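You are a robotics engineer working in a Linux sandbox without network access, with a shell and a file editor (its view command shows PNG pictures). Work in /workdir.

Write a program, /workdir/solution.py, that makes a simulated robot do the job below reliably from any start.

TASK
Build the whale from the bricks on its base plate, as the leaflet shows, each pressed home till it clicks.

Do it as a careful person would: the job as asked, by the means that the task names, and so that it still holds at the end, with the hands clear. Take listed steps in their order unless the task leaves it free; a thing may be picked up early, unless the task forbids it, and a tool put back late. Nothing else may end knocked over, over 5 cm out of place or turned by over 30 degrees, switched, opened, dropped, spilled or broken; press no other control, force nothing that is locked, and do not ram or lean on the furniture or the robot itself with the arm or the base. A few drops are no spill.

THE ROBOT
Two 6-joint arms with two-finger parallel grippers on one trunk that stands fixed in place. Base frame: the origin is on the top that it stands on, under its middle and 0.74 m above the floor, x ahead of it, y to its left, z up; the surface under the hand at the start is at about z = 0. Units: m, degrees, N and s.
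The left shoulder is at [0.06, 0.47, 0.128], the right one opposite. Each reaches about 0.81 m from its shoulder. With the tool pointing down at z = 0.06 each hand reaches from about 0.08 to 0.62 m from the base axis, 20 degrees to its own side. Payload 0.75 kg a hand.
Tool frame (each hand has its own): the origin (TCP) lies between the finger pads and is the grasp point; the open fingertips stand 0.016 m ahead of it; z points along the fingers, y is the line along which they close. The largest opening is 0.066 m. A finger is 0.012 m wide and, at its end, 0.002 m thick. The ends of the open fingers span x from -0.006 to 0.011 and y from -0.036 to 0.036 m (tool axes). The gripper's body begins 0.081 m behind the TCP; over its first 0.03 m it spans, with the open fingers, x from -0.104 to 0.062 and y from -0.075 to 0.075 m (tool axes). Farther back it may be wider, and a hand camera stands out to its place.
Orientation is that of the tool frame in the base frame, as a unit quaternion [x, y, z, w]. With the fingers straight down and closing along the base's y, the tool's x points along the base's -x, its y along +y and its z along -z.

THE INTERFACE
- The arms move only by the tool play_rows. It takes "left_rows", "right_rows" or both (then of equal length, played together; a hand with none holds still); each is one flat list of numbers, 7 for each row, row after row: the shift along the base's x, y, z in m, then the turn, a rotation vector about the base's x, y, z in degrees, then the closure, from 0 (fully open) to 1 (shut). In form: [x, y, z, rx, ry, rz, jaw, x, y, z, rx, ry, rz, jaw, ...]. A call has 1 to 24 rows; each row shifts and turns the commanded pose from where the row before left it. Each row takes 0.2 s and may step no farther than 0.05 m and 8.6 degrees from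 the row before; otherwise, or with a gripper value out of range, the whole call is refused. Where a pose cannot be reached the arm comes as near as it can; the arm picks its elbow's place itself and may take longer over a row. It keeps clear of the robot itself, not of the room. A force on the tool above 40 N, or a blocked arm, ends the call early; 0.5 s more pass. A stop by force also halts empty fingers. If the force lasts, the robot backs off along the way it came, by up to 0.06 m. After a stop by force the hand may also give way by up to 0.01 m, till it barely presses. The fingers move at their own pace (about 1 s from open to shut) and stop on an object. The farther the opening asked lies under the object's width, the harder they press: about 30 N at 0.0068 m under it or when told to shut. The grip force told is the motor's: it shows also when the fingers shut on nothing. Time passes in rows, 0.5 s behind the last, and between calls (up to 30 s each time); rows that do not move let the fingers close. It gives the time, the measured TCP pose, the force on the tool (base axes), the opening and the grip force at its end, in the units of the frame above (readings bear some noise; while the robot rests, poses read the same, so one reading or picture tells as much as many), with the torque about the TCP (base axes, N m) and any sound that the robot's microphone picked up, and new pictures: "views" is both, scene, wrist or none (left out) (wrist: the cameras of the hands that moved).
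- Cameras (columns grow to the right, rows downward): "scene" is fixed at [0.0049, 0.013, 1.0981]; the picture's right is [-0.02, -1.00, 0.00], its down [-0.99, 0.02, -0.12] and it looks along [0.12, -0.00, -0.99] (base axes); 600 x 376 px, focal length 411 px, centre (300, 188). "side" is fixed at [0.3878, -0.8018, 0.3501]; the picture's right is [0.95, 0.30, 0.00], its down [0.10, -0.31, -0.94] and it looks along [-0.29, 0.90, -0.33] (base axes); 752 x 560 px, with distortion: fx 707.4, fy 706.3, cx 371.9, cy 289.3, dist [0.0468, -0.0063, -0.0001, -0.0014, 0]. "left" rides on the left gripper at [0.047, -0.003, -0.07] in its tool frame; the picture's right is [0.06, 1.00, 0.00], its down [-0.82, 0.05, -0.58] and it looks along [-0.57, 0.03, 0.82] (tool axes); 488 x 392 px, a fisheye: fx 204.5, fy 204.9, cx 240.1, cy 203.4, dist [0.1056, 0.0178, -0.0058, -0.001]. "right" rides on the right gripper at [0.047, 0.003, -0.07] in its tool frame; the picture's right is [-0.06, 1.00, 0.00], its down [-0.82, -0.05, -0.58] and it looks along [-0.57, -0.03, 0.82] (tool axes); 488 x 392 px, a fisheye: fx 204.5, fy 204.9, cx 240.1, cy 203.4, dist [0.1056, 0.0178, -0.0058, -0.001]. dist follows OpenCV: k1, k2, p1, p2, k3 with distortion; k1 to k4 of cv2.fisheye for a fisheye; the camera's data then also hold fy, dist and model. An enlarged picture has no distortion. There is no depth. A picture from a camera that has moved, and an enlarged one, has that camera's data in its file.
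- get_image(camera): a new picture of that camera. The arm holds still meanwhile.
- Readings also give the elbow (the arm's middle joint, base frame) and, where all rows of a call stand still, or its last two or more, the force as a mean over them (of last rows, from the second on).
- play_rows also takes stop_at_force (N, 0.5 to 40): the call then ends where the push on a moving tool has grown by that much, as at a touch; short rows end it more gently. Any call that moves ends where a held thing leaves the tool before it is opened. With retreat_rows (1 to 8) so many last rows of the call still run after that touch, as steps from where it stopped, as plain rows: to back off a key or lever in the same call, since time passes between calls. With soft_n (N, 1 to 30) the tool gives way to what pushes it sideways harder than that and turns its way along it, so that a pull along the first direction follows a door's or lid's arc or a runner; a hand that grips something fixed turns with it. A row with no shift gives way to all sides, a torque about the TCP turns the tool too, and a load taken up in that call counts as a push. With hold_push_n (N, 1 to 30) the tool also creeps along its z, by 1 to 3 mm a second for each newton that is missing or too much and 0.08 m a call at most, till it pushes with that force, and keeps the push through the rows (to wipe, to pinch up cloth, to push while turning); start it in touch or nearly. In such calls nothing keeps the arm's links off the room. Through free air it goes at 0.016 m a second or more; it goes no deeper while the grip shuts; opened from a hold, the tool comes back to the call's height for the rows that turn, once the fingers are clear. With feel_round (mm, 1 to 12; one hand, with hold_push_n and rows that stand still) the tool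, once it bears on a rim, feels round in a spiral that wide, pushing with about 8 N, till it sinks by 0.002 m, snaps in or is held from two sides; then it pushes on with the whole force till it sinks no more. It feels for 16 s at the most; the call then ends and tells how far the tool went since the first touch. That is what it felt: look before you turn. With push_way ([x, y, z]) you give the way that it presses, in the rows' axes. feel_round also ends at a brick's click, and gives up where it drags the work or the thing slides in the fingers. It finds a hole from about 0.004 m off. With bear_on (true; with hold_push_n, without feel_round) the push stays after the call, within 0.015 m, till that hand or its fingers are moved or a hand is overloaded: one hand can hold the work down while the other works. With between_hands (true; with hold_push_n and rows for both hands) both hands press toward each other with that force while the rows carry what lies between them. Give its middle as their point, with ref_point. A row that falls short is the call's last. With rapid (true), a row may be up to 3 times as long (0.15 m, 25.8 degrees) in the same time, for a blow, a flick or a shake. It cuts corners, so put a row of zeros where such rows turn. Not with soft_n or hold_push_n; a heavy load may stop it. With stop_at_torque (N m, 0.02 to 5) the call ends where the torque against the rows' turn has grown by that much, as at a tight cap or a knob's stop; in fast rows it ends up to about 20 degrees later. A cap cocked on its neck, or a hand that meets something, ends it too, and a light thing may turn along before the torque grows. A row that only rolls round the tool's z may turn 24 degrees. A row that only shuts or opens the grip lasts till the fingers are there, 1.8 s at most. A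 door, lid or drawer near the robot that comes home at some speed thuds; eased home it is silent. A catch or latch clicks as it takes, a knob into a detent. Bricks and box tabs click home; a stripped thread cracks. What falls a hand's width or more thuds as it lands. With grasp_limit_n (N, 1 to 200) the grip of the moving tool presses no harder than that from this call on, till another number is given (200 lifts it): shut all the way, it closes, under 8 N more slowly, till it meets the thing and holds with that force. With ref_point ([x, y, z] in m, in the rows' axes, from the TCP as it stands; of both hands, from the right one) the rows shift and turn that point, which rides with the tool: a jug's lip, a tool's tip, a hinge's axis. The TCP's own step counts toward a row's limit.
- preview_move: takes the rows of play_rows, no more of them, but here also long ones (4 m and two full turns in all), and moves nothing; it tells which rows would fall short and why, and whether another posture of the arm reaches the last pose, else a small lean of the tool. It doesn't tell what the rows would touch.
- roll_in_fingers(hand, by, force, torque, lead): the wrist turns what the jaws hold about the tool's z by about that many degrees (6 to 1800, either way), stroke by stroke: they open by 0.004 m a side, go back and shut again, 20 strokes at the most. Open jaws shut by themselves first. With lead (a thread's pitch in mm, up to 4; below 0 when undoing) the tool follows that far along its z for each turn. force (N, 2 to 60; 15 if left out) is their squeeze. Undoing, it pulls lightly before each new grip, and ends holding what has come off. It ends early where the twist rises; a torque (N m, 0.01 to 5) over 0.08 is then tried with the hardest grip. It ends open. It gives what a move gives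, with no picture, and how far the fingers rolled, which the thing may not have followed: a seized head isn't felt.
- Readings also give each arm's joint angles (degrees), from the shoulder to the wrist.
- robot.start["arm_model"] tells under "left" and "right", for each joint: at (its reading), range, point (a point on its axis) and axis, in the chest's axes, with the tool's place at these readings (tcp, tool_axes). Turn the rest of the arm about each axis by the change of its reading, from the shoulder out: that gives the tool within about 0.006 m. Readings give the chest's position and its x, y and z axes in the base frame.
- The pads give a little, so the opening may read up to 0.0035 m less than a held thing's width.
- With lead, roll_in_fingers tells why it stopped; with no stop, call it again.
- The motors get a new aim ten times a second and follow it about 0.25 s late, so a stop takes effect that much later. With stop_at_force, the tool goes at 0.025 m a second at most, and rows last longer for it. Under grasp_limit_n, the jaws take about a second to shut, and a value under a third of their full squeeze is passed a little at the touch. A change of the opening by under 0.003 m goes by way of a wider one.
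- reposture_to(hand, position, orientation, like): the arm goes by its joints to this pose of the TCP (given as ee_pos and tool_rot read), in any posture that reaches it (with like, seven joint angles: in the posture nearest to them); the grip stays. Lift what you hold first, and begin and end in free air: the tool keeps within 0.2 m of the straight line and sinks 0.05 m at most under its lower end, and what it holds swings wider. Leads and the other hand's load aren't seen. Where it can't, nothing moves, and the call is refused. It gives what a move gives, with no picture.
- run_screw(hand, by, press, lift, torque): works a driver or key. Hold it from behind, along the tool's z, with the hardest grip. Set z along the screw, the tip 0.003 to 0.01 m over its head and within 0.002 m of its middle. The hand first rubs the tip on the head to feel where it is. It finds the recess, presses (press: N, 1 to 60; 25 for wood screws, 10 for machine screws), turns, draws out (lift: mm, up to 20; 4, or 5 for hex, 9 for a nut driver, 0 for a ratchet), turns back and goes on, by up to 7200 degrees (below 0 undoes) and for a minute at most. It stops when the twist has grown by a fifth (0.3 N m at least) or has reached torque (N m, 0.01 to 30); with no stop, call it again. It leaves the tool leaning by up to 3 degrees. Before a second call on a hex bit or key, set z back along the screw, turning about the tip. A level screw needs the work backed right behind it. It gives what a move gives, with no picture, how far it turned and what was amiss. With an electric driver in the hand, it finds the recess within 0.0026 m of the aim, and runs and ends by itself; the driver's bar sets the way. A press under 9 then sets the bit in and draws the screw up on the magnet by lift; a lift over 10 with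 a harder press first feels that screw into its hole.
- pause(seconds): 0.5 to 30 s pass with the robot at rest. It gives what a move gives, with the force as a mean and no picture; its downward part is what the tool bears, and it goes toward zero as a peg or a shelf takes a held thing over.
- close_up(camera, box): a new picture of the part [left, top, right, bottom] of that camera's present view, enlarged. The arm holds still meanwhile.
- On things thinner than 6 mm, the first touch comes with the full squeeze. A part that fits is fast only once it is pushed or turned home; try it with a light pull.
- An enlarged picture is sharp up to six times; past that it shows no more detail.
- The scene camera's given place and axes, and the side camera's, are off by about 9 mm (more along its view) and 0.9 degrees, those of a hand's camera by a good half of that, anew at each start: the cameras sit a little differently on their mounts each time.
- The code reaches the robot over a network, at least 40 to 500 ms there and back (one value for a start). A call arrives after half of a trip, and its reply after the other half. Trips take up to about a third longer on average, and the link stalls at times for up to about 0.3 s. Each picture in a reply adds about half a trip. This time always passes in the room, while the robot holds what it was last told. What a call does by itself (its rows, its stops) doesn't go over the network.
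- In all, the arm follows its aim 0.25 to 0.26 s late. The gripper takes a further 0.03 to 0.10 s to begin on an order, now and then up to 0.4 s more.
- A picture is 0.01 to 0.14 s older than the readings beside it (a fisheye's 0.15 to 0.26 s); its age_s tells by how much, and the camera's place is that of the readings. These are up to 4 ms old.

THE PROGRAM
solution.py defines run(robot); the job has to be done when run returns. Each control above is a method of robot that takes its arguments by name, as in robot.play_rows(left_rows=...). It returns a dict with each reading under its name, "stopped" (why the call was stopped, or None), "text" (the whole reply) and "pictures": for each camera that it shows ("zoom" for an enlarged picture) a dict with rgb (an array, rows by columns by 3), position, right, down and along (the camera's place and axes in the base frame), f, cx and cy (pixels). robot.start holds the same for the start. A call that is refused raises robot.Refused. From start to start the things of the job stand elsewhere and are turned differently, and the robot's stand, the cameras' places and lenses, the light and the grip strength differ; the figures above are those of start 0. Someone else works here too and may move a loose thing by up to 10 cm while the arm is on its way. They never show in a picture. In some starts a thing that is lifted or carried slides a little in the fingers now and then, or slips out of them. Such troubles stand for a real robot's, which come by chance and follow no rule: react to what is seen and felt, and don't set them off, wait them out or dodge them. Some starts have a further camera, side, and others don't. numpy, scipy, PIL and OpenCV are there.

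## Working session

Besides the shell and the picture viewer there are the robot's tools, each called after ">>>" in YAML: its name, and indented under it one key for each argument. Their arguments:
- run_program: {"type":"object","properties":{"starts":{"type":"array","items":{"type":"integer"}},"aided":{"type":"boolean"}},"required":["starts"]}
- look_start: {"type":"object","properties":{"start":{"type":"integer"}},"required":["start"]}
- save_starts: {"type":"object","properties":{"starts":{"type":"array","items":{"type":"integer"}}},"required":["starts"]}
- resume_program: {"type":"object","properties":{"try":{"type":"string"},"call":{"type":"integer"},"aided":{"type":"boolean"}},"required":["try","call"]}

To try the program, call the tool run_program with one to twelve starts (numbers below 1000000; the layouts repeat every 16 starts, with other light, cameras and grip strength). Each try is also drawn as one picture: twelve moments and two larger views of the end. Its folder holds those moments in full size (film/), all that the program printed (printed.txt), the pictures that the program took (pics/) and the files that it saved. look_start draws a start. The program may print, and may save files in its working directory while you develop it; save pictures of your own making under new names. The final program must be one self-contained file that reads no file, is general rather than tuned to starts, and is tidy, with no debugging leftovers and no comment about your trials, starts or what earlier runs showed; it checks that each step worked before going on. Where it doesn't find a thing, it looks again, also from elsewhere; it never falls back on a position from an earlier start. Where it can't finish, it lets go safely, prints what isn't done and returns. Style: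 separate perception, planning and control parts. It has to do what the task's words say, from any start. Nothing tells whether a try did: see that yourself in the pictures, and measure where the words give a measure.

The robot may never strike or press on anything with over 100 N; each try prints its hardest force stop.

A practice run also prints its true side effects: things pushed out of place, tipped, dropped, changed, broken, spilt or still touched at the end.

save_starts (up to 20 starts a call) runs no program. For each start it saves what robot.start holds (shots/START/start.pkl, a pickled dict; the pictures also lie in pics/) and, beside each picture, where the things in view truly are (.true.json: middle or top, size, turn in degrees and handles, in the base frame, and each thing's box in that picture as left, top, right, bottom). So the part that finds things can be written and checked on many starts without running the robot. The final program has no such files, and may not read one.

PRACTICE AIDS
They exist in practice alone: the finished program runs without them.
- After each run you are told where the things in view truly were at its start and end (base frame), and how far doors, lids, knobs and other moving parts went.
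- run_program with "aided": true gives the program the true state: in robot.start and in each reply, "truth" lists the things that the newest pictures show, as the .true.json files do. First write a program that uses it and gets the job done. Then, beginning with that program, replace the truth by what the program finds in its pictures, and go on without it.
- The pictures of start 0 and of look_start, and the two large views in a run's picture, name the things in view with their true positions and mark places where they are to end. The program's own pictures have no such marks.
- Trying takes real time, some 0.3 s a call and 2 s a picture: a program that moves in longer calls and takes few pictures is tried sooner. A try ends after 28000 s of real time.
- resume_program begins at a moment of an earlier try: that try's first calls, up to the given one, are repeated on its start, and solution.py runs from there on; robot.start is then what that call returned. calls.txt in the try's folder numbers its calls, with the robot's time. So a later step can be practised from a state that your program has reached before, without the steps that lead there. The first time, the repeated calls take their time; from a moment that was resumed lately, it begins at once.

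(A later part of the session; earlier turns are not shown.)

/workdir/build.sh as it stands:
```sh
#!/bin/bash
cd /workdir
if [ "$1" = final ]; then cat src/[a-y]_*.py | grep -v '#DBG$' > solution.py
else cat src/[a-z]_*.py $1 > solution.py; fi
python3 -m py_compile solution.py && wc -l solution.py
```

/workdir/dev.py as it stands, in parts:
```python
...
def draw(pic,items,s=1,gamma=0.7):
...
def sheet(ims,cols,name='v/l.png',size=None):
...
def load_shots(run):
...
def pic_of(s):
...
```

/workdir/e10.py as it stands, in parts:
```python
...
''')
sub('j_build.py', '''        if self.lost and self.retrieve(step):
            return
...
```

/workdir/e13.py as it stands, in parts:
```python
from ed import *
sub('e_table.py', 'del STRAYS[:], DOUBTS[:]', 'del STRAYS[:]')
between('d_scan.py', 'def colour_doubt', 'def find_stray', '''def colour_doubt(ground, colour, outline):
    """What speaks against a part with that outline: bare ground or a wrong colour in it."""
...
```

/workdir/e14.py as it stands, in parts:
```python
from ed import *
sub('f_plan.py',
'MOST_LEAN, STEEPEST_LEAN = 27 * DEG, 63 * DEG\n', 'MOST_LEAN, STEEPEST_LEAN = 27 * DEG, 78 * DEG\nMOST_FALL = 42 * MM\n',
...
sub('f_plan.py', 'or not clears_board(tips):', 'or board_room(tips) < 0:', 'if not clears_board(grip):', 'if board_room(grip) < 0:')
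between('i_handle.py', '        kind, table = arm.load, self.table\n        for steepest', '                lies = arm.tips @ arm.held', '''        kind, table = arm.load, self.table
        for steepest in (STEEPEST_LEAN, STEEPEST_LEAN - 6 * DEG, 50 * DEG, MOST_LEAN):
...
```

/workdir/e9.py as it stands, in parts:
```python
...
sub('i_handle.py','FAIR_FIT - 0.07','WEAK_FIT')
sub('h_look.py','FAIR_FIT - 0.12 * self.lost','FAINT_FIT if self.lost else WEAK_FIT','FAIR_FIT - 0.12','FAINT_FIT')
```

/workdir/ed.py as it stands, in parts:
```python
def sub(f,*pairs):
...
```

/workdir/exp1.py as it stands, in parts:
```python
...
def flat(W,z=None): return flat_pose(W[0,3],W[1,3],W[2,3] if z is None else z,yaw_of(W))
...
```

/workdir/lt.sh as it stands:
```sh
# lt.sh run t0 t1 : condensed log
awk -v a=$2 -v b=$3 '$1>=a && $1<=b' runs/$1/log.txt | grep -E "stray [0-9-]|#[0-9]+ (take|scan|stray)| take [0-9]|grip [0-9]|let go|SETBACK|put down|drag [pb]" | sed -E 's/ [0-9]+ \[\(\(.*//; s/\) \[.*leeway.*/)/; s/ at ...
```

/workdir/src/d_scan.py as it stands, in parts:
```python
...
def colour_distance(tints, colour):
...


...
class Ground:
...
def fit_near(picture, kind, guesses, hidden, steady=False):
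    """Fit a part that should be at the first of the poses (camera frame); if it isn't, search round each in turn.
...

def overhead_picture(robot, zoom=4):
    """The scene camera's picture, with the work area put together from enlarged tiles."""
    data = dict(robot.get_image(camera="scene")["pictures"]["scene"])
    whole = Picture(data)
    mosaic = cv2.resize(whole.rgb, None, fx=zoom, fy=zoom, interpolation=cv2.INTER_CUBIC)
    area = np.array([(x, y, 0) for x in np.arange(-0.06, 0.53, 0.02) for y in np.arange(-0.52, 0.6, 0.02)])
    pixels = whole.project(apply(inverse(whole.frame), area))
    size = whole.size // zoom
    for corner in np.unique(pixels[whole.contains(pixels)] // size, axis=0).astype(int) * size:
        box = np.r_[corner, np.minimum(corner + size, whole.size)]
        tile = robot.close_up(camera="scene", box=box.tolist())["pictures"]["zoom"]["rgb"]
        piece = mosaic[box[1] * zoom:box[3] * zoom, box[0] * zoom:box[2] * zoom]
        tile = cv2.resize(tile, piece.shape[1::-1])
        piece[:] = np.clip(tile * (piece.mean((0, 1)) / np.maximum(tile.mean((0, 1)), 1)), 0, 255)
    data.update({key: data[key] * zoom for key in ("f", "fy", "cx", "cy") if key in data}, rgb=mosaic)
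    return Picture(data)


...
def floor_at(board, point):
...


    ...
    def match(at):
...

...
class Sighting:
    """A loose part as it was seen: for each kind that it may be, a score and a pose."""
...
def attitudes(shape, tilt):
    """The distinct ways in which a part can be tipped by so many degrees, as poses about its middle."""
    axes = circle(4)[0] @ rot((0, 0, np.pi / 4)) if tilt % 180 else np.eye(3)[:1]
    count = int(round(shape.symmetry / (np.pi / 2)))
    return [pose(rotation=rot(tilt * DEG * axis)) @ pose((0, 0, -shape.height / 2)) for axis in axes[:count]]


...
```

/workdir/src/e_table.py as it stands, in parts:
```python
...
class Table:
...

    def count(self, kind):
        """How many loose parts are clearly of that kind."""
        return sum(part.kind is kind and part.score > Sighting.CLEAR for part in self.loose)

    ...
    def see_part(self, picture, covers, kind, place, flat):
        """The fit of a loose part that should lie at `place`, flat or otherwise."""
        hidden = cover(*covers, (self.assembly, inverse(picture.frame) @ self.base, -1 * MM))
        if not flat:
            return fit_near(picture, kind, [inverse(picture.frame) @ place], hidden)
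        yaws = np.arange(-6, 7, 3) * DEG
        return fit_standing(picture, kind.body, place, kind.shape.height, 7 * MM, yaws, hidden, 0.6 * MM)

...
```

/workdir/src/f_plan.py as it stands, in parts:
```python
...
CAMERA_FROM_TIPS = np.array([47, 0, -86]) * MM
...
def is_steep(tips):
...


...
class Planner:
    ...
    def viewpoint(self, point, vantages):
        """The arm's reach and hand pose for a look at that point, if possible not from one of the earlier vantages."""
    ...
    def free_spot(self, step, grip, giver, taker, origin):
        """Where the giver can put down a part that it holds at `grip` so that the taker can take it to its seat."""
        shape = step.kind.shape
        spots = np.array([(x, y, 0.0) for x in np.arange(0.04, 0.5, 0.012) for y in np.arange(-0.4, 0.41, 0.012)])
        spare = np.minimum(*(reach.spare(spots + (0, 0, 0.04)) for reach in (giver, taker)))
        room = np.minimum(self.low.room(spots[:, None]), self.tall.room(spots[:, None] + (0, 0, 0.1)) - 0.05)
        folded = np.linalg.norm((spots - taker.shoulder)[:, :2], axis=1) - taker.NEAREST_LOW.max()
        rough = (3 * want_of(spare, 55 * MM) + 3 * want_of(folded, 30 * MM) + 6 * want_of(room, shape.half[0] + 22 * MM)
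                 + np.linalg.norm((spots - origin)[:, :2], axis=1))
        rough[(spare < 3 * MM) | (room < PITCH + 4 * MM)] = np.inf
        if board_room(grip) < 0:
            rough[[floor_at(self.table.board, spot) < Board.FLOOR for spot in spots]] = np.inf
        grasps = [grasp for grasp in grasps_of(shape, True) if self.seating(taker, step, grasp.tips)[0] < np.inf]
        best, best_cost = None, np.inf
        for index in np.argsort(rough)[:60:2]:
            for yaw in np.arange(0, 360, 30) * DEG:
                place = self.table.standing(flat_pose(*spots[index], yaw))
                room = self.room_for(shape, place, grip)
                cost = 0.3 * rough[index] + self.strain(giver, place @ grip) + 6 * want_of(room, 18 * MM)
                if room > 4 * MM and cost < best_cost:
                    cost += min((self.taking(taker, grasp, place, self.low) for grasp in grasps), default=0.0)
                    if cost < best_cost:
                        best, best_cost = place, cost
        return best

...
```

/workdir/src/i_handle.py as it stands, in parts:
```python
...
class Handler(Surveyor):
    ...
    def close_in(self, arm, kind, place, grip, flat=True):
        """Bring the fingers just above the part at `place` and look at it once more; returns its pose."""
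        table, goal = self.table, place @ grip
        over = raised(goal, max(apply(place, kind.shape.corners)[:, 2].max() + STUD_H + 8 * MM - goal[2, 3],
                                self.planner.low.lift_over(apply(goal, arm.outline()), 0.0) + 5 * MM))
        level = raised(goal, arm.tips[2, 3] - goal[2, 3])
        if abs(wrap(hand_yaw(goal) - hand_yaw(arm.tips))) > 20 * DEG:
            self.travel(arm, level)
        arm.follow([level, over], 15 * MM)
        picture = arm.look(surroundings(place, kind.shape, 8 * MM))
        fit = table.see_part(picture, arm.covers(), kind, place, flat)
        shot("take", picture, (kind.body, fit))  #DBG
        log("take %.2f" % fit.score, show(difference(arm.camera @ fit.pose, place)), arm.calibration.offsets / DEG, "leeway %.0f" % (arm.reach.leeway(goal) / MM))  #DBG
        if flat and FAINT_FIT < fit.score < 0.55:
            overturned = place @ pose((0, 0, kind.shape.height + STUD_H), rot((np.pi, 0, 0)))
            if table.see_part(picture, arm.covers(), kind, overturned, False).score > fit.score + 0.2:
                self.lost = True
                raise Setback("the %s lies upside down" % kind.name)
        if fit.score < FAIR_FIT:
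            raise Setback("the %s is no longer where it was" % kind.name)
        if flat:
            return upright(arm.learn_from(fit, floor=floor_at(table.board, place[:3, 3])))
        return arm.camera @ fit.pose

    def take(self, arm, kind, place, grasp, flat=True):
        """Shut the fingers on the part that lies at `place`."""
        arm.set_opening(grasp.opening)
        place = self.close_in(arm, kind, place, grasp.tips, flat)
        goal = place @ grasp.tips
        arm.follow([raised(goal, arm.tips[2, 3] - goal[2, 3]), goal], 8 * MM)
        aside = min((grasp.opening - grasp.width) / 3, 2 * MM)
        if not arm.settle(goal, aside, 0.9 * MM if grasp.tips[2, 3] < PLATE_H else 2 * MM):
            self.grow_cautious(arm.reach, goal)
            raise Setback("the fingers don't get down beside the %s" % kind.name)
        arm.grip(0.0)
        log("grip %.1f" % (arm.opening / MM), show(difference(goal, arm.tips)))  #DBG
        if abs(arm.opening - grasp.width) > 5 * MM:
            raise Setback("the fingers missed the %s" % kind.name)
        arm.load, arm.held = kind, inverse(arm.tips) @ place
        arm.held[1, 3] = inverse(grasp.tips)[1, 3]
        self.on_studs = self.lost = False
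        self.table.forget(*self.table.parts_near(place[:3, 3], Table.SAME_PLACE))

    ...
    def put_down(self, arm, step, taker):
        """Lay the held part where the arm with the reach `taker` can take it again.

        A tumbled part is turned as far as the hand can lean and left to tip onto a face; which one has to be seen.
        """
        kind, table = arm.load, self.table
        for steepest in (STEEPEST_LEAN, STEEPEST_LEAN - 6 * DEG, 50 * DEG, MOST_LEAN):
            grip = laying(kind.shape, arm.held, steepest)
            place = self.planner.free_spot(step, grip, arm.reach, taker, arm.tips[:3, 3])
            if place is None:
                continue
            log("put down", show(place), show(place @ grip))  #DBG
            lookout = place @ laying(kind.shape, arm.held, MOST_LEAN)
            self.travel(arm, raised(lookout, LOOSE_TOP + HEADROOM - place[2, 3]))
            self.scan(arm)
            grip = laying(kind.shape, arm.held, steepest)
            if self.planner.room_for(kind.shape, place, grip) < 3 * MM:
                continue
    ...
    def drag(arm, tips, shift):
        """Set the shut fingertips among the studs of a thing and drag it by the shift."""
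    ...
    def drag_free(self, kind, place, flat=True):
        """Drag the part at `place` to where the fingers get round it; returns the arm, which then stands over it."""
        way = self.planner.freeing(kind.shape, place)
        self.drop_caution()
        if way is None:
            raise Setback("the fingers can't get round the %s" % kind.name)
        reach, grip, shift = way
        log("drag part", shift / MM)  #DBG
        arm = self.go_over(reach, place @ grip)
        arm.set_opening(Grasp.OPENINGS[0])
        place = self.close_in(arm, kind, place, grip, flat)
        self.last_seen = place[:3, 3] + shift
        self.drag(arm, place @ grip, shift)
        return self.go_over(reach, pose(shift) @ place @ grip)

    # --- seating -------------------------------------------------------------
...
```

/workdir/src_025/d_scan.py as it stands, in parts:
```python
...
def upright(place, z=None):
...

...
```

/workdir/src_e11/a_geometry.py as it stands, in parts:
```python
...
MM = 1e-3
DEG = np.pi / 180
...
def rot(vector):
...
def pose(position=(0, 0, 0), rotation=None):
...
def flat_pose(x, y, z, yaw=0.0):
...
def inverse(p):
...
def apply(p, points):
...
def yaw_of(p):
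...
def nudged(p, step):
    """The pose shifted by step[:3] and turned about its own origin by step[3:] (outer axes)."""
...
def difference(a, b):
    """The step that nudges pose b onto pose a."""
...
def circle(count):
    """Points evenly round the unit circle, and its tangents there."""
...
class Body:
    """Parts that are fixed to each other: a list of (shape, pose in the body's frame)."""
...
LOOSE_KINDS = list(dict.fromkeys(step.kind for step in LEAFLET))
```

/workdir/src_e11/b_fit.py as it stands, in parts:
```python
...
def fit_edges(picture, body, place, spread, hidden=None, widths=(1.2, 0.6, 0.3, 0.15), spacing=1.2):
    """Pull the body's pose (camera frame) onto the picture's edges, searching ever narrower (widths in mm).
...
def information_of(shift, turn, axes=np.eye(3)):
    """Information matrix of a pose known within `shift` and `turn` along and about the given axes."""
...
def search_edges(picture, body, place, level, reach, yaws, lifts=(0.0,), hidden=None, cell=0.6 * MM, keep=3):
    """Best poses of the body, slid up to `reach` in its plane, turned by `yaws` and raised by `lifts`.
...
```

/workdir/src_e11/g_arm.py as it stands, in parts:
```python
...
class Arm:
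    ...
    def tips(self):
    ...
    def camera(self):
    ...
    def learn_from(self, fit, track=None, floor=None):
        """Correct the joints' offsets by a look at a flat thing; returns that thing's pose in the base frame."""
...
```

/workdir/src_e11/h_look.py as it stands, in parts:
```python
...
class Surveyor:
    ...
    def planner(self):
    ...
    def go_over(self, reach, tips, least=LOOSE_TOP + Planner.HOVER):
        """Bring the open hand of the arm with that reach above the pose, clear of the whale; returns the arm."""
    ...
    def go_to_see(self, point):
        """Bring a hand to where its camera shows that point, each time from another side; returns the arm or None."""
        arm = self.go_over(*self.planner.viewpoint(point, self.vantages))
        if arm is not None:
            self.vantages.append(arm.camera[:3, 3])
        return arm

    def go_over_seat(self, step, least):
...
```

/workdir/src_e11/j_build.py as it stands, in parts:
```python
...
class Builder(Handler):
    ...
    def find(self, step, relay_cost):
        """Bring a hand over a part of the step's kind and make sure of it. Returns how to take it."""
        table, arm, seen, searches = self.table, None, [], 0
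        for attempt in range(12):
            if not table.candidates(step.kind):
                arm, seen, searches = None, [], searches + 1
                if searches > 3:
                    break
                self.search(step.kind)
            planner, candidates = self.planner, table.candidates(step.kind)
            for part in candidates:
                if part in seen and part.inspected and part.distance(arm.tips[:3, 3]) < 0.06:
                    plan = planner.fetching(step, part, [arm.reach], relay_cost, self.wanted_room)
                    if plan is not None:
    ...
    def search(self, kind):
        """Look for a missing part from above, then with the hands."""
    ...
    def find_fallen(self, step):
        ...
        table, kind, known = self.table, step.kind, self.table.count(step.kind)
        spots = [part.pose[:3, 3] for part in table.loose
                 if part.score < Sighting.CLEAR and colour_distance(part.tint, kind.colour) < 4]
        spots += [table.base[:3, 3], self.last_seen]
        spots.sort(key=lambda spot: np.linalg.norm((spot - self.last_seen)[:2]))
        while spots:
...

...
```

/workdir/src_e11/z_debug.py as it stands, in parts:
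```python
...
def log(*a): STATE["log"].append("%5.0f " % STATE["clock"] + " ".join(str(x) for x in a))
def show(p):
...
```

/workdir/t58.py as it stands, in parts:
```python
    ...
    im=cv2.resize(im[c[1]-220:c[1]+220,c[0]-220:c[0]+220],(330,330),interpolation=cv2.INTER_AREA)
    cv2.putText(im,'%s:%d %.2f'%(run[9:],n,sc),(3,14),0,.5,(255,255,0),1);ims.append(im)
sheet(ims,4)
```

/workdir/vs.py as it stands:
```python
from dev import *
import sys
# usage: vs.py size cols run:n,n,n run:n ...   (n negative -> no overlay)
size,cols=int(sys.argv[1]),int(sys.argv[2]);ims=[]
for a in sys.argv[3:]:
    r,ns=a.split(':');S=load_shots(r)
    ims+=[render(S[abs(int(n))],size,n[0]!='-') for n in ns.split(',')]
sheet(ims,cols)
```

```bash
cd /workdir && awk '$1>=94 && $1<=141' runs/036_start2/log.txt | grep -v -E " rim |lies" | cut -c1-120; ./lt.sh 036_start24 60 545 | cut -c1-200; python3 vs.py 380 4 036_start2:13,14,15,16,41,42,53,57
```

```text
   94   follow right n3 miss (-0.1 0.7 0.5 | 0.2 0.1 0.0) F [2.  1.3 0.3]
   94   #12 take
   94 take 0.93 (-0.6 -3.5 -1.3 | -3.4 -1.2 -0.1) [ 0.17  0.01  0.15 -0.97 -0.4   0.24] leeway 73
   96   follow right n5 miss (0.9 1.0 0.4 | 0.1 -0.3 0.1) F [ 0.7  0.7 -0.7]
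   97 grip 30.4 (0.8 1.0 0.4 | 0.1 -0.2 0.1)
   99   follow right n3 miss (-0.5 -0.5 -0.2 | 0.0 0.0 -0.0) F [ 0.  -0.9 -0.2]
   99   #13 held
   99   held 0.91 slid (-0.2 0.0 -0.5 | 2.6 0.7 1.2) at [-0.92  0.04 -4.77]
   99 put down (256 -64 8.0 y-90 t0.0) (253 -61 63.2 y142 t78.0)
   99 travel right (255 -63 57.0 y142 t27.1)
  107   follow right n34 miss (0.7 1.0 0.9 | 0.5 -0.3 -0.3) F [-3.9 -4.5 -1.7]
  107   #14 held
  107   held 0.75 slid (-0.3 -0.0 2.1 | -1.4 -0.2 -0.6) at [-1.26  0.01 -2.64]
  107 scan []
  110   follow right n9 miss (-0.4 -0.1 1.8 | 0.2 -0.0 0.0) F [ 1.   0.3 -1.1]
  110 let go at tilt 78
  113   follow right n4 miss (0.1 0.2 3.9 | 0.6 -0.6 0.0) F [ 0.8  0.2 -1.6]
  113 travel right (300 -480 200.0 y-0 t0.0)
  123   follow right n43 miss (-0.7 -2.0 -2.9 | 0.3 -0.5 -0.6) F [ 1.8 -0.8 -1.5]
  123 travel left (291 12 120.4 y-7 t0.0)
  128   follow left n22 miss (0.4 0.3 1.3 | -0.4 -0.2 0.1) F [-1.6  2.3 -1.4]
  128   #15 base
  128 stray 0.74 (244 -44 21.6 y-48 t23.4) 9 [((0, 180), 0.43, 188), ((20,), 0.43, 188), ((40, 90), 0.43, 188), ((140, 1
  128 travel left (242 -48 52.8 y-121 t43.0)
  140   follow left n28 miss (-3.6 -0.4 1.1 | -0.2 -0.2 -0.2) F [ 3.3 -5.5 -0.2]
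  141   follow left n3 miss (-1.2 0.5 -1.5 | 0.2 0.1 0.4) F [ 2.4 -4.  -0.4]
  141   #16 take
  141 take 0.25 (-4.3 -8.2 -6.6 | 3.4 -2.6 0.4) [-1.99 -0.52 -0.01  2.93  2.34 -1.79] leeway 330
  141 SETBACK the white round plate is no longer where it was
#7
#8
#9
#10; 73 take 0.74 (0.5 -0.4 0.5 | 0.2 0.1 0.0); 76 grip 30.8; 91 SETBACK tumbled blue 2x4 plate
#12
#13; 97 stray 0.63 (76 116 10.1 y-143 t0.4)
#14; 108 take 0.71 (2.2 3.8 -1.0 | 0.3 -0.3 -0.0); 112 grip 30.6; 113 put (146 -41 30.4 y-150 t50.0); 127 let go at tilt 93
#17; 135 stray 0.42 (122 -60 7.8 y-148 t10.8)
#18; 153 stray 0.62 (124 -56 9.1 y-150 t1.8)
#19; 173 take 0.65 (-4.5 -3.0 3.4 | -1.8 -0.3 1.0); 176 grip 30.9; 178 put (374 -7 38.8 y60 t50.0); 191 let go at tilt 87
#22; 207 stray 0.68 (360 -43 18.7 y-121 t1.6)
#23; 224 take 0.28 (-5.3 10.0 -2.5 | 5.2 1.7 -1.6); 224 SETBACK the blue 2x4 plate is no longer where it was
#24; 244 stray 0.70 (373 -15 18.2 y-121 t0.6)
#26; 263 take 0.66 (-5.2 1.4 2.2 | -0.8 0.8 0.4); 266 grip 30.8; 268 put (152 -88 32.6 y-180 t50.0); 276 put (146 22 35.1 y-60 t27.0); 289 let go at tilt 102
#30; 297 stray 0.65 (134 46 11.2 y-60 t1.1)
#31; 305 take 0.70 (0.9 1.5 -2.1 | -0.4 -0.6 0.2); 308 grip 30.7; 309 put (133 19 32.0 y-150 t50.0); 319 let go at tilt 93
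#34; 331 stray 0.61 (111 4 9.8 y-150 t0.8)
#35; 344 take 0.36 (-2.6 0.4 -0.1 | 0.3 0.1 -0.7); 344 SETBACK the blue 2x4 plate is no longer where it was
#36
#37; 364 stray 0.65 (113 4 9.3 y-151 t1.2)
#38; 385 take 0.41 (6.0 5.6 3.5 | 1.0 -0.6 1.0); 385 SETBACK the blue 2x4 plate is no longer where it was
#39
#40; 408 stray 0.34 (117 1 20.0 y-154 t11.2)
#41; 435 stray 0.65 (108 0 9.3 y-150 t0.3)
#42; 444 take 0.71 (-2.6 1.7 3.4 | 0.0 0.3 -0.0); 447 grip 30.8; 449 put (134 7 51.3 y30 t50.0); 462 let go at tilt 85
#45; 474 stray 0.54 (90 -21 8.8 y-148 t1.0)
#46; 485 take 0.73 (1.5 1.2 4.1 | 0.7 0.2 -0.1); 489 grip 30.9; 491 put (134 -5 51.1 y30 t50.0); 504 let go at tilt 88
#49; 523 stray 0.63 (104 -23 8.6 y-150 t1.5)
#50; 543 take 0.36 (0.4 1.2 1.0 | 1.1 -0.7 -0.2); 543 SETBACK the blue 2x4 plate is no longer where it was;
```

View /workdir/v/l.png

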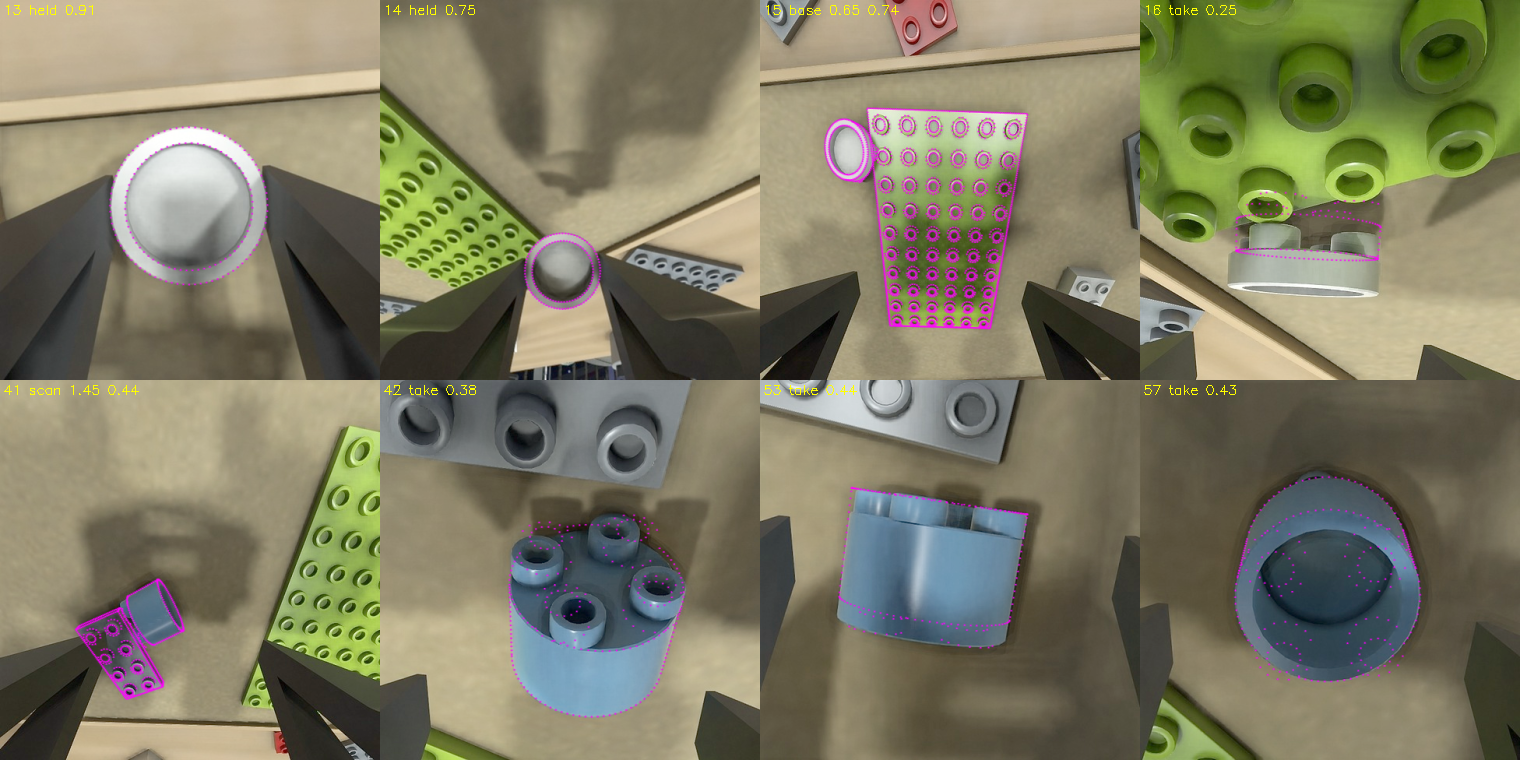

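```bash
cd /workdir && ./lt.sh 036_start3 126 730 | cut -c1-260; grep -B6 "did not get" runs/036_start3/log.txt | cut -c1-140; sed -n '/^def search_edges/,$p' src/b_fit.py
```

```text
#15
#16; 141 take 0.74 (0.6 -0.5 0.2 | 0.0 -0.6 -0.1); 145 grip 30.7; 158 SETBACK tumbled grey 2x6 plate
#18
#19; 166 stray 0
#20; 183 stray 0.06 (214 -275 16.6 y-78 t20.4); 210 stray 0; 239 stray 0; 272 stray 0.01 (409 30 30.1 y91 t41.2)
#24; 311 stray 0
#25; 319 stray 0.01 (206 -582 42.9 y177 t65.9)
#26; 353 stray 0
#27; 360 stray 0; 362 SETBACK the left hand did not get where it was sent
#28
#30
#31
#32
#34
#35
#36
#38
#39
#40; 559 SETBACK no grey 2x6 plate can be taken
#41
#42; 572 stray 0
#43; 599 stray 0
#44; 607 stray 0.57 (220 -278 17.2 y-69 t5.1)
#45; 617 take 0.34 (-3.0 4.2 3.3 | 1.9 4.3 0.8); 617 SETBACK the grey 2x6 plate is no longer where it was
#46
#47; 627 stray 0.51 (216 -280 20.8 y112 t14.2)
#48; 651 take 0.72 (3.3 -0.2 -1.0 | 5.2 -10.8 -0.0); 655 grip 30.9; 657 put (232 -46 83.3 y150 t78.0); 672 let go at tilt 63
#51
#52
#53; 702 take 0.75 (-0.1 0.3 -0.0 | 0.3 -0.3 -0.0); 707 grip 30.8; 708 put (64 249 2.2 y-90 t0.4); 719 let go at tilt 1;
  360 rim (0.0 0.0 0.0 | 0.0 0.0 0.0)
  360   #27 scan
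  360 scan []
  360 stray 0.00 (-19 -65 151.0 y-146 t35.0) 0 [((0, 180), 0.0, 0), ((20,), 0.0, 0), ((40, 90), 0.0, 0), ((140, 160), 0.0, 0), ((65, 115), 0
  360 travel left (30 -100 66.4 y-135 t0.0)
  362   follow left n17 miss (24.6 -1.1 0.4 | -0.1 1.0 -76.8) F [ 2.5 15.2 -2.7]
  362 SETBACK the left hand did not get where it was sent
def search_edges(picture, body, place, level, reach, yaws, lifts=(0.0,), hidden=None, cell=0.6 * MM, keep=3):
    """Best poses of the body, slid up to `reach` in its plane, turned by `yaws` and raised by `lifts`.

    The picture is laid out on the plane `level` above the body's foot and matched with the body's edges.
    """
    eye = inverse(place)[:3, 3]
    radius = 1.1 * np.linalg.norm(body.corners()[:, :2], axis=1).max() + 8 * MM
    inner, slide = int(radius / cell), int(reach / cell)
    axis = np.arange(-inner - slide, inner + slide + 1) * cell
    ground = apply(place, np.dstack([*np.meshgrid(axis, axis), np.full((len(axis),) * 2, level)]))
    pixels = picture.project(ground)
    scale = picture.focal[0] / np.linalg.norm(place[:3, 3]) * cell
    source = cv2.GaussianBlur(picture.rgb, (0, 0), 0.35 * scale) if scale > 1.5 else picture.rgb
    field = direction_field(sample(source, pixels))
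    valid = picture.contains(pixels)
    if hidden is not None:
        coarse = ground[::3, ::3]
        covered = hidden(coarse.reshape(-1, 3)).reshape(coarse.shape[:2])
        valid &= ~np.repeat(np.repeat(covered, 3, 0), 3, 1)[:len(axis), :len(axis)]
    field = cv2.GaussianBlur(field * valid[..., None], (0, 0), 0.7)
    found = []
    for yaw in yaws:
        turn = flat_pose(0, 0, 0, yaw)
        points, tangents, _ = body.edges(apply(inverse(turn), eye), 1.5 * cell)
        for lift in lifts:
            nearer = unit(eye) * lift
            a, b = (apply(turn, p) + nearer - eye for p in (points, points + 1e-4 * tangents))
            a, b = (eye[:2] + v[:, :2] * (level - eye[2]) / v[:, 2:] for v in (a, b))
            t = unit(b - a)
            index = np.clip(np.round(a / cell).astype(int) + inner, 0, 2 * inner)
            template = np.zeros((2 * inner + 1, 2 * inner + 1, 2), np.float32)
            np.add.at(template, (index[:, 1], index[:, 0]),
                      np.c_[t[:, 1] ** 2 - t[:, 0] ** 2, -2 * t[:, 0] * t[:, 1]] / len(a))
            scores = cv2.matchTemplate(field, template, cv2.TM_CCORR)
            for _ in range(min(keep, 2)):
                _, score, _, at = cv2.minMaxLoc(scores)
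                shift = np.r_[(np.array(at) - slide) * cell, 0] * (1 - nearer[2] / (eye[2] - level))
                found.append((score, place @ pose(shift + nearer) @ turn))
                cv2.circle(scores, at, int(4 * MM / cell), -1.0, -1)
    found.sort(key=lambda item: -item[0])
    return found[:keep]
```

```bash
cd /workdir && awk '$1>=158 && $1<=212' runs/036_start3/log.txt | grep -E "scan \[|stray|travel" | cut -c1-200; awk '$1>=362 && $1<=572' runs/036_start3/log.txt | grep -E "scan \[|#" | cut -c1-150 | head -24; python3 vs.py 500 3 036_start3:19,20,44
```

```text
  162 scan []
  162 travel right (234 -195 66.4 y45 t0.0)
  166 scan []
  166 stray 0.00 (199 -220 148.3 y-49 t35.1) 2 [((0, 180), 0.0, 0), ((20,), 0.0, 0), ((40, 90), 0.0, 0), ((140, 160), 0.0, 0), ((65, 115), 0.0, 0)]
  166 travel right (234 -195 66.4 y-180 t0.0)
  183 scan []
  183 stray 0.06 (214 -275 16.6 y-78 t20.4) 2 [((0, 180), 0.0, 0), ((20,), 0.06, 386), ((40, 90), 0.06, 386), ((140, 160), 0.06, 386), ((65, 115), 0.06, 386)]
  183 travel right (300 -479 200.0 y-0 t0.0)
  203 travel left (305 30 75.6 y-106 t0.0)
  210 stray 0.00 (315 71 162.7 y167 t35.5) 7 [((0, 180), 0.0, 0), ((20,), 0.0, 0), ((40, 90), 0.0, 0), ((140, 160), 0.0, 0), ((65, 115), 0.0, 0)]
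  210 travel left (288 52 100.0 y-98 t0.0)
  365   #28 scan
  365 scan []
  374   #29 scene
  400   #30 scan
  400 scan [grey 2x6 plate 1.00 (216 -277 8.5 y112 t0.5)]
  417   #31 scan
  417 scan []
  428   #32 scan
  428 scan []
  433   #33 scene
  456   #34 scan
  456 scan [grey 2x6 plate 0.96 (216 -277 8.2 y112 t0.4)]
  474   #35 scan
  474 scan []
  492   #36 scan
  492 scan []
  500   #37 scene
  526   #38 scan
  526 scan [grey 2x6 plate 0.96 (217 -277 8.6 y112 t0.4)]
  544   #39 scan
  544 scan []
  559   #40 scan
  559 scan []
  563   #41 scan
```

View /workdir/v/l.png

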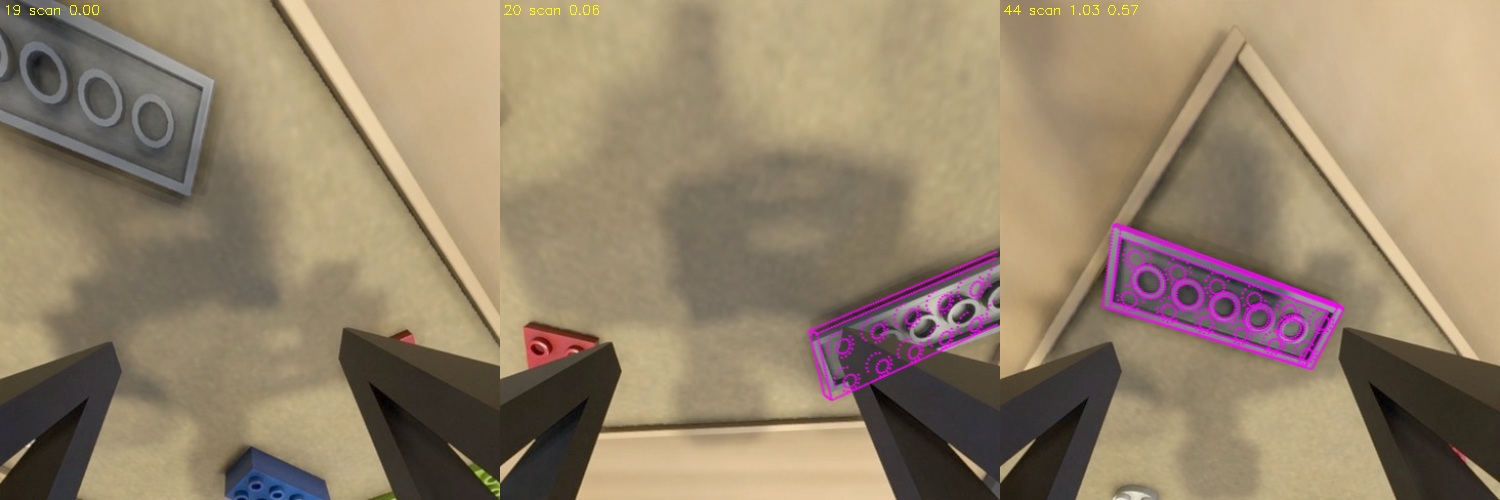

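```bash
cd /workdir && cat > e15.py <<'EOF'
from ed import *
sub('d_scan.py', '''def overhead_picture(''', '''def fit_awry(picture, kind, guess, hidden):
    """Fit a part that lies anyhow near that pose (camera frame). A round one may have rolled."""
    shape, spread = kind.shape, information_of(8 * MM, 8 * DEG)
    middle = apply(guess, (0, 0, shape.height / 2))
    facing = pose(middle, Rotation.align_vectors([-middle], [(0, 0, 1)])[0].as_matrix())
    fits = [fit_near(picture, kind, [guess], hidden)]
    for spin in np.arange(0, 90, 18) * DEG if shape.form == "round" else [0.0]:
        attitude = inverse(facing) @ guess @ flat_pose(0, 0, 0, spin)
        found = search_edges(picture, Body([(shape, attitude)]), facing, 0.0, 16 * MM, np.arange(-8, 9, 4) * DEG,
                             (-6 * MM, 0, 6 * MM), hidden)
        fits += [fit_edges(picture, kind.body, place @ attitude, spread, hidden) for _, place in found]
    return max(fits, key=lambda fit: fit.score)


def overhead_picture(''',
'''    axes = circle(4)[0] @ rot((0, 0, np.pi / 4)) if tilt % 180 else np.eye(3)[:1]
    count = int(round(shape.symmetry / (np.pi / 2)))
    return [pose(rotation=rot(tilt * DEG * axis)) @ pose((0, 0, -shape.height / 2)) for axis in axes[:count]]
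''', '''    turns = np.arange(0, shape.symmetry - 1e-3, (30 if shape.form == "round" else 90) * DEG) if tilt % 180 else [0.0]
    return [pose(rotation=rot((tilt * DEG, 0, 0))) @ flat_pose(0, 0, -shape.height / 2, turn) for turn in turns]
''')
sub('e_table.py', 'return fit_near(picture, kind, [inverse(picture.frame) @ place], hidden)', 'return fit_awry(picture, kind, inverse(picture.frame) @ place, hidden)',
'''    def count(self, kind):''', '''    def unclear(self, kind):
        """The loose things that have the colour of that kind, but aren't clearly any part lying flat."""
        return [part for part in self.loose
                if part.score < Sighting.CLEAR and colour_distance(part.tint, kind.colour) < 4]

    def count(self, kind):''')
sub('j_build.py', '''        spots = [part.pose[:3, 3] for part in table.loose
                 if part.score < Sighting.CLEAR and colour_distance(part.tint, kind.colour) < 4]
        spots += [table.base[:3, 3], self.last_seen]
''', '''        spots = [part.pose[:3, 3] for part in table.unclear(kind)] + [table.base[:3, 3], self.last_seen]
''', '                if searches > 3:', '                if searches > (1 if any(part.inspected for part in table.unclear(step.kind)) else 3):')
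sub('h_look.py', '''        arm = self.go_over(*self.planner.viewpoint(point, self.vantages))
        if arm is not None:
            self.vantages.append(arm.camera[:3, 3])
        return arm
''', '''        reach, tips = self.planner.viewpoint(point, self.vantages)
        if reach is not None:
            self.vantages.append(apply(tips, CAMERA_FROM_TIPS))
        return self.go_over(reach, tips)
''')
sub('i_handle.py', '''        """Bring the fingers just above the part at `place` and look at it once more; returns its pose."""''',
'''        """Bring the fingers just above the part at `place` and look once more; returns its pose and the grip's."""''',
'''            return upright(arm.learn_from(fit, floor=floor_at(table.board, place[:3, 3])))
        return arm.camera @ fit.pose
''', '''            seen = upright(arm.learn_from(fit, floor=floor_at(table.board, place[:3, 3])))
            return seen, seen @ grip
        seen = arm.camera @ fit.pose
        rolled = yaw_of(inverse(place) @ seen) if kind.shape.form == "round" else 0.0
        return seen, seen @ flat_pose(0, 0, 0, -rolled) @ grip
''', '''        place = self.close_in(arm, kind, place, grasp.tips, flat)
        goal = place @ grasp.tips
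''', '''        place, goal = self.close_in(arm, kind, place, grasp.tips, flat)
''', '''        place = self.close_in(arm, kind, place, grip, flat)
        self.last_seen = place[:3, 3] + shift
        self.drag(arm, place @ grip, shift)
        return self.go_over(reach, pose(shift) @ place @ grip)
''', '''        place, tips = self.close_in(arm, kind, place, grip, flat)
        self.last_seen = place[:3, 3] + shift
        self.drag(arm, tips, shift)
        return self.go_over(reach, pose(shift) @ tips)
''', '''            place = self.planner.free_spot(step, grip, arm.reach, taker, arm.tips[:3, 3])
''', '''            reaches = arm.reach, arm.reach if is_steep(grip) else taker
            place = self.planner.free_spot(step, grip, *reaches, arm.tips[:3, 3])
''')
sub('f_plan.py', '''        for index in np.argsort(rough)[:60:2]:
''', '''        for rank, index in enumerate(np.argsort(rough)[:np.isfinite(rough).sum():2]):
            if rank >= 30 and best is not None:
                break
''')
EOF
python3 e15.py; cat > t65.py <<'EOF'
from dev import *
import re
KINDS={k.name:k for k in LOOSE_KINDS};ims=[]
for run in sorted(glob.glob('runs/03[56]_start*')):
    S=load_shots(run[5:]);kind=None;L=open(run+'/log.txt').read().splitlines();stray=False
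    for i,l in enumerate(L):
        if 'STEP 0' in l: kind=KINDS[l.split('STEP 0 ')[1]]
        m=re.match(r' *\d+ take ([\d.]+) \((.*?)\)',l)
        if m and float(m[1])<.55:
            n=int(re.search(r'#(\d+)',L[i-1])[1])
            try: sh=S[n]
            except: continue
            p=pic_of(sh);T=sh['items'][0][2];d=np.array([float(v) for v in m[2].replace('|','').split()])*np.r_[[MM]*3,[DEG]*3]
            guess=inverse(p.frame)@nudged(p.frame@T,-d);t0=time.time();f=fit_awry(p,kind,guess,None)
            print(run[5:],n,kind.name,m[1],'-> %.2f'%f.score,show(difference(p.frame@f.pose,p.frame@guess)),'%.1fs'%(time.time()-t0))
            im=cv2.resize(draw(p,[(kind.body,f.pose,None)],1),(250,250));cv2.putText(im,'%s:%d %.2f'%(run[14:],n,f.score),(3,14),0,.5,(255,255,0),1);ims.append(im)
sheet(ims,6)
EOF
OMP_NUM_THREADS=1 python3 t65.py; grep -n "def sheet" -A6 dev.py
```

```text
035_start1 62 white round plate 0.41 -> 0.43 (0.0 0.0 -0.6 | 0.0 0.0 25.1) 0.7s
035_start1 65 white round plate 0.40 -> 0.39 (-0.8 3.0 -1.0 | -0.0 -0.1 57.2) 0.5s
035_start1 68 white round plate 0.42 -> 0.43 (1.3 -4.1 -0.4 | -0.2 -0.0 18.9) 0.5s
035_start1 96 blue 2x4 brick 0.54 -> 0.53 (-0.5 0.8 -0.0 | 0.6 0.8 -0.1) 0.3s
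035_start10 92 light blue round brick 0.25 -> 0.68 (-0.5 4.0 5.4 | -0.1 1.2 -37.6) 0.5s
035_start10 100 light blue round brick 0.40 -> 0.40 (0.5 2.8 3.8 | 2.0 -4.2 -1.4) 0.5s
035_start16 54 light blue round brick 0.47 -> 0.64 (5.5 -3.3 -1.7 | 1.9 -3.0 0.4) 0.5s
035_start4 94 light blue round brick 0.45 -> 0.68 (1.3 -1.2 2.3 | 37.1 53.2 -0.6) 0.5s
035_start5 16 light blue round brick 0.41 -> 0.41 (-3.1 0.7 1.8 | 11.0 -15.5 -0.7) 0.5s
036_start2 16 white round plate 0.25 -> 0.52 (-3.0 -4.6 4.1 | 15.6 22.8 -62.8) 0.4s
036_start2 19 white round plate 0.22 -> 0.57 (-2.9 -3.9 4.0 | -1.0 0.7 -0.7) 0.4s
036_start2 22 white round plate 0.26 -> 0.52 (-2.8 -4.1 4.4 | 0.7 -0.6 0.5) 0.4s
036_start2 25 white round plate 0.27 -> 0.52 (-2.3 -3.7 4.9 | 1.0 -0.9 0.9) 0.5s
036_start2 42 light blue round brick 0.38 -> 0.64 (7.9 -2.9 2.6 | -14.6 21.9 1.8) 0.5s
036_start2 45 light blue round brick 0.39 -> 0.60 (3.1 -5.7 0.6 | -15.1 23.1 0.9) 0.5s
036_start2 50 light blue round brick 0.34 -> 0.58 (-1.5 -1.2 1.5 | -21.6 34.4 0.9) 0.5s
036_start2 53 light blue round brick 0.44 -> 0.44 (-1.3 -1.9 -1.7 | -5.7 -2.8 -5.0) 0.4s
036_start2 57 light blue round brick 0.43 -> 0.42 (1.4 -0.6 -0.2 | 0.0 -0.1 2.0) 0.5s
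036_start24 23 blue 2x4 plate 0.28 -> 0.40 (1.0 15.2 2.2 | 0.4 1.4 0.6) 0.3s
036_start24 35 blue 2x4 plate 0.36 -> 0.69 (-5.7 -2.6 3.1 | -0.4 1.4 -0.4) 0.3s
036_start24 38 blue 2x4 plate 0.41 -> 0.72 (-7.6 -2.2 3.7 | 0.7 -0.3 0.8) 0.3s
036_start24 50 blue 2x4 plate 0.36 -> 0.73 (-3.0 -2.2 4.8 | 1.0 -0.5 -0.1) 0.3s
036_start26 84 white 2x3 brick 0.34 -> 0.71 (-3.8 0.9 -4.6 | 0.2 -1.3 -0.1) 0.2s
036_start3 45 grey 2x6 plate 0.34 -> 0.66 (-1.3 1.7 6.9 | 3.0 3.8 0.7) 0.3s
17:def sheet(ims,cols,name='v/l.png',size=None):
18-    if size: ims=[cv2.resize(i,(size,size),interpolation=cv2.INTER_AREA) for i in ims]
19-    h=max(i.shape[0] for i in ims);w=max(i.shape[1] for i in ims)
20-    ims=[np.pad(i,((0,h-i.shape[0]),(0,w-i.shape[1]),(0,0))) for i in ims]
21-    while len(ims)%cols: ims.append(ims[0]*0)
22-    cv2.imwrite(name,np.vstack([np.hstack(ims[i:i+cols]) for i in range(0,len(ims),cols)])[:,:,::-1])
23-def last(n=1): return sorted(glob.glob('/workdir/runs/*'),key=os.path.getmtime)[-n]
```

```bash
cd /workdir && export OMP_NUM_THREADS=1; cat v/a.txt v/b.txt > v/ab_old.txt; (python3 t62.py a 0 > v/a.txt &  python3 t62.py b 1 > v/b.txt; wait); python3 - <<'EOF'
rd=lambda fs:{l.split()[2]:l.split() for f in fs for l in open(f)}
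o,n=rd(['v/ab_old.txt']),rd(['v/a.txt','v/b.txt'])
for k in n:
    a,b=o[k],n[k]
    if max(float(a[-2]),float(b[-2]))>.4 and (abs(float(a[-2])-float(b[-2]))>.04 or abs(int(a[-1][1:])-int(b[-1][1:]))>10): print(' '.join(b[:-5]),a[-2:],b[-2:])
EOF
./build.sh ovd.py
```

```text
T = 10:51 blue 2x2 bri ['0.64', 't0'] ['0.68', 't0']
? # 10:67 red 2x2 plat ['0.34', 't29'] ['0.47', 't26']
? # 10:90 light blue r ['0.41', 't63'] ['0.52', 't63']
? # 10:96 light blue r ['0.35', 't5'] ['0.43', 't66']
T = 22:64 blue sloped ['0.41', 't19'] ['0.59', 't19']
? = 4:65 blue 2x4 pla ['0.42', 't43'] ['0.47', 't43']
? # 5:93 light blue r ['0.30', 't91'] ['0.42', 't89']
? # 10:32 blue sloped ['0.50', 't68'] ['0.49', 't8']
? # 10:93 light blue r ['0.37', 't58'] ['0.43', 't58']
? # 10:97 light blue r ['0.64', 't134'] ['0.54', 't66']
? # 14:101 blue sloped ['0.33', 't6'] ['0.54', 't15']
? # 13:104 blue sloped ['0.35', 't90'] ['0.45', 't100']
? # 92:58 blue sloped ['0.59', 't93'] ['0.66', 't139']
? = 4:58 blue 2x4 pla ['0.45', 't43'] ['0.50', 't43']
2969 solution.py
```

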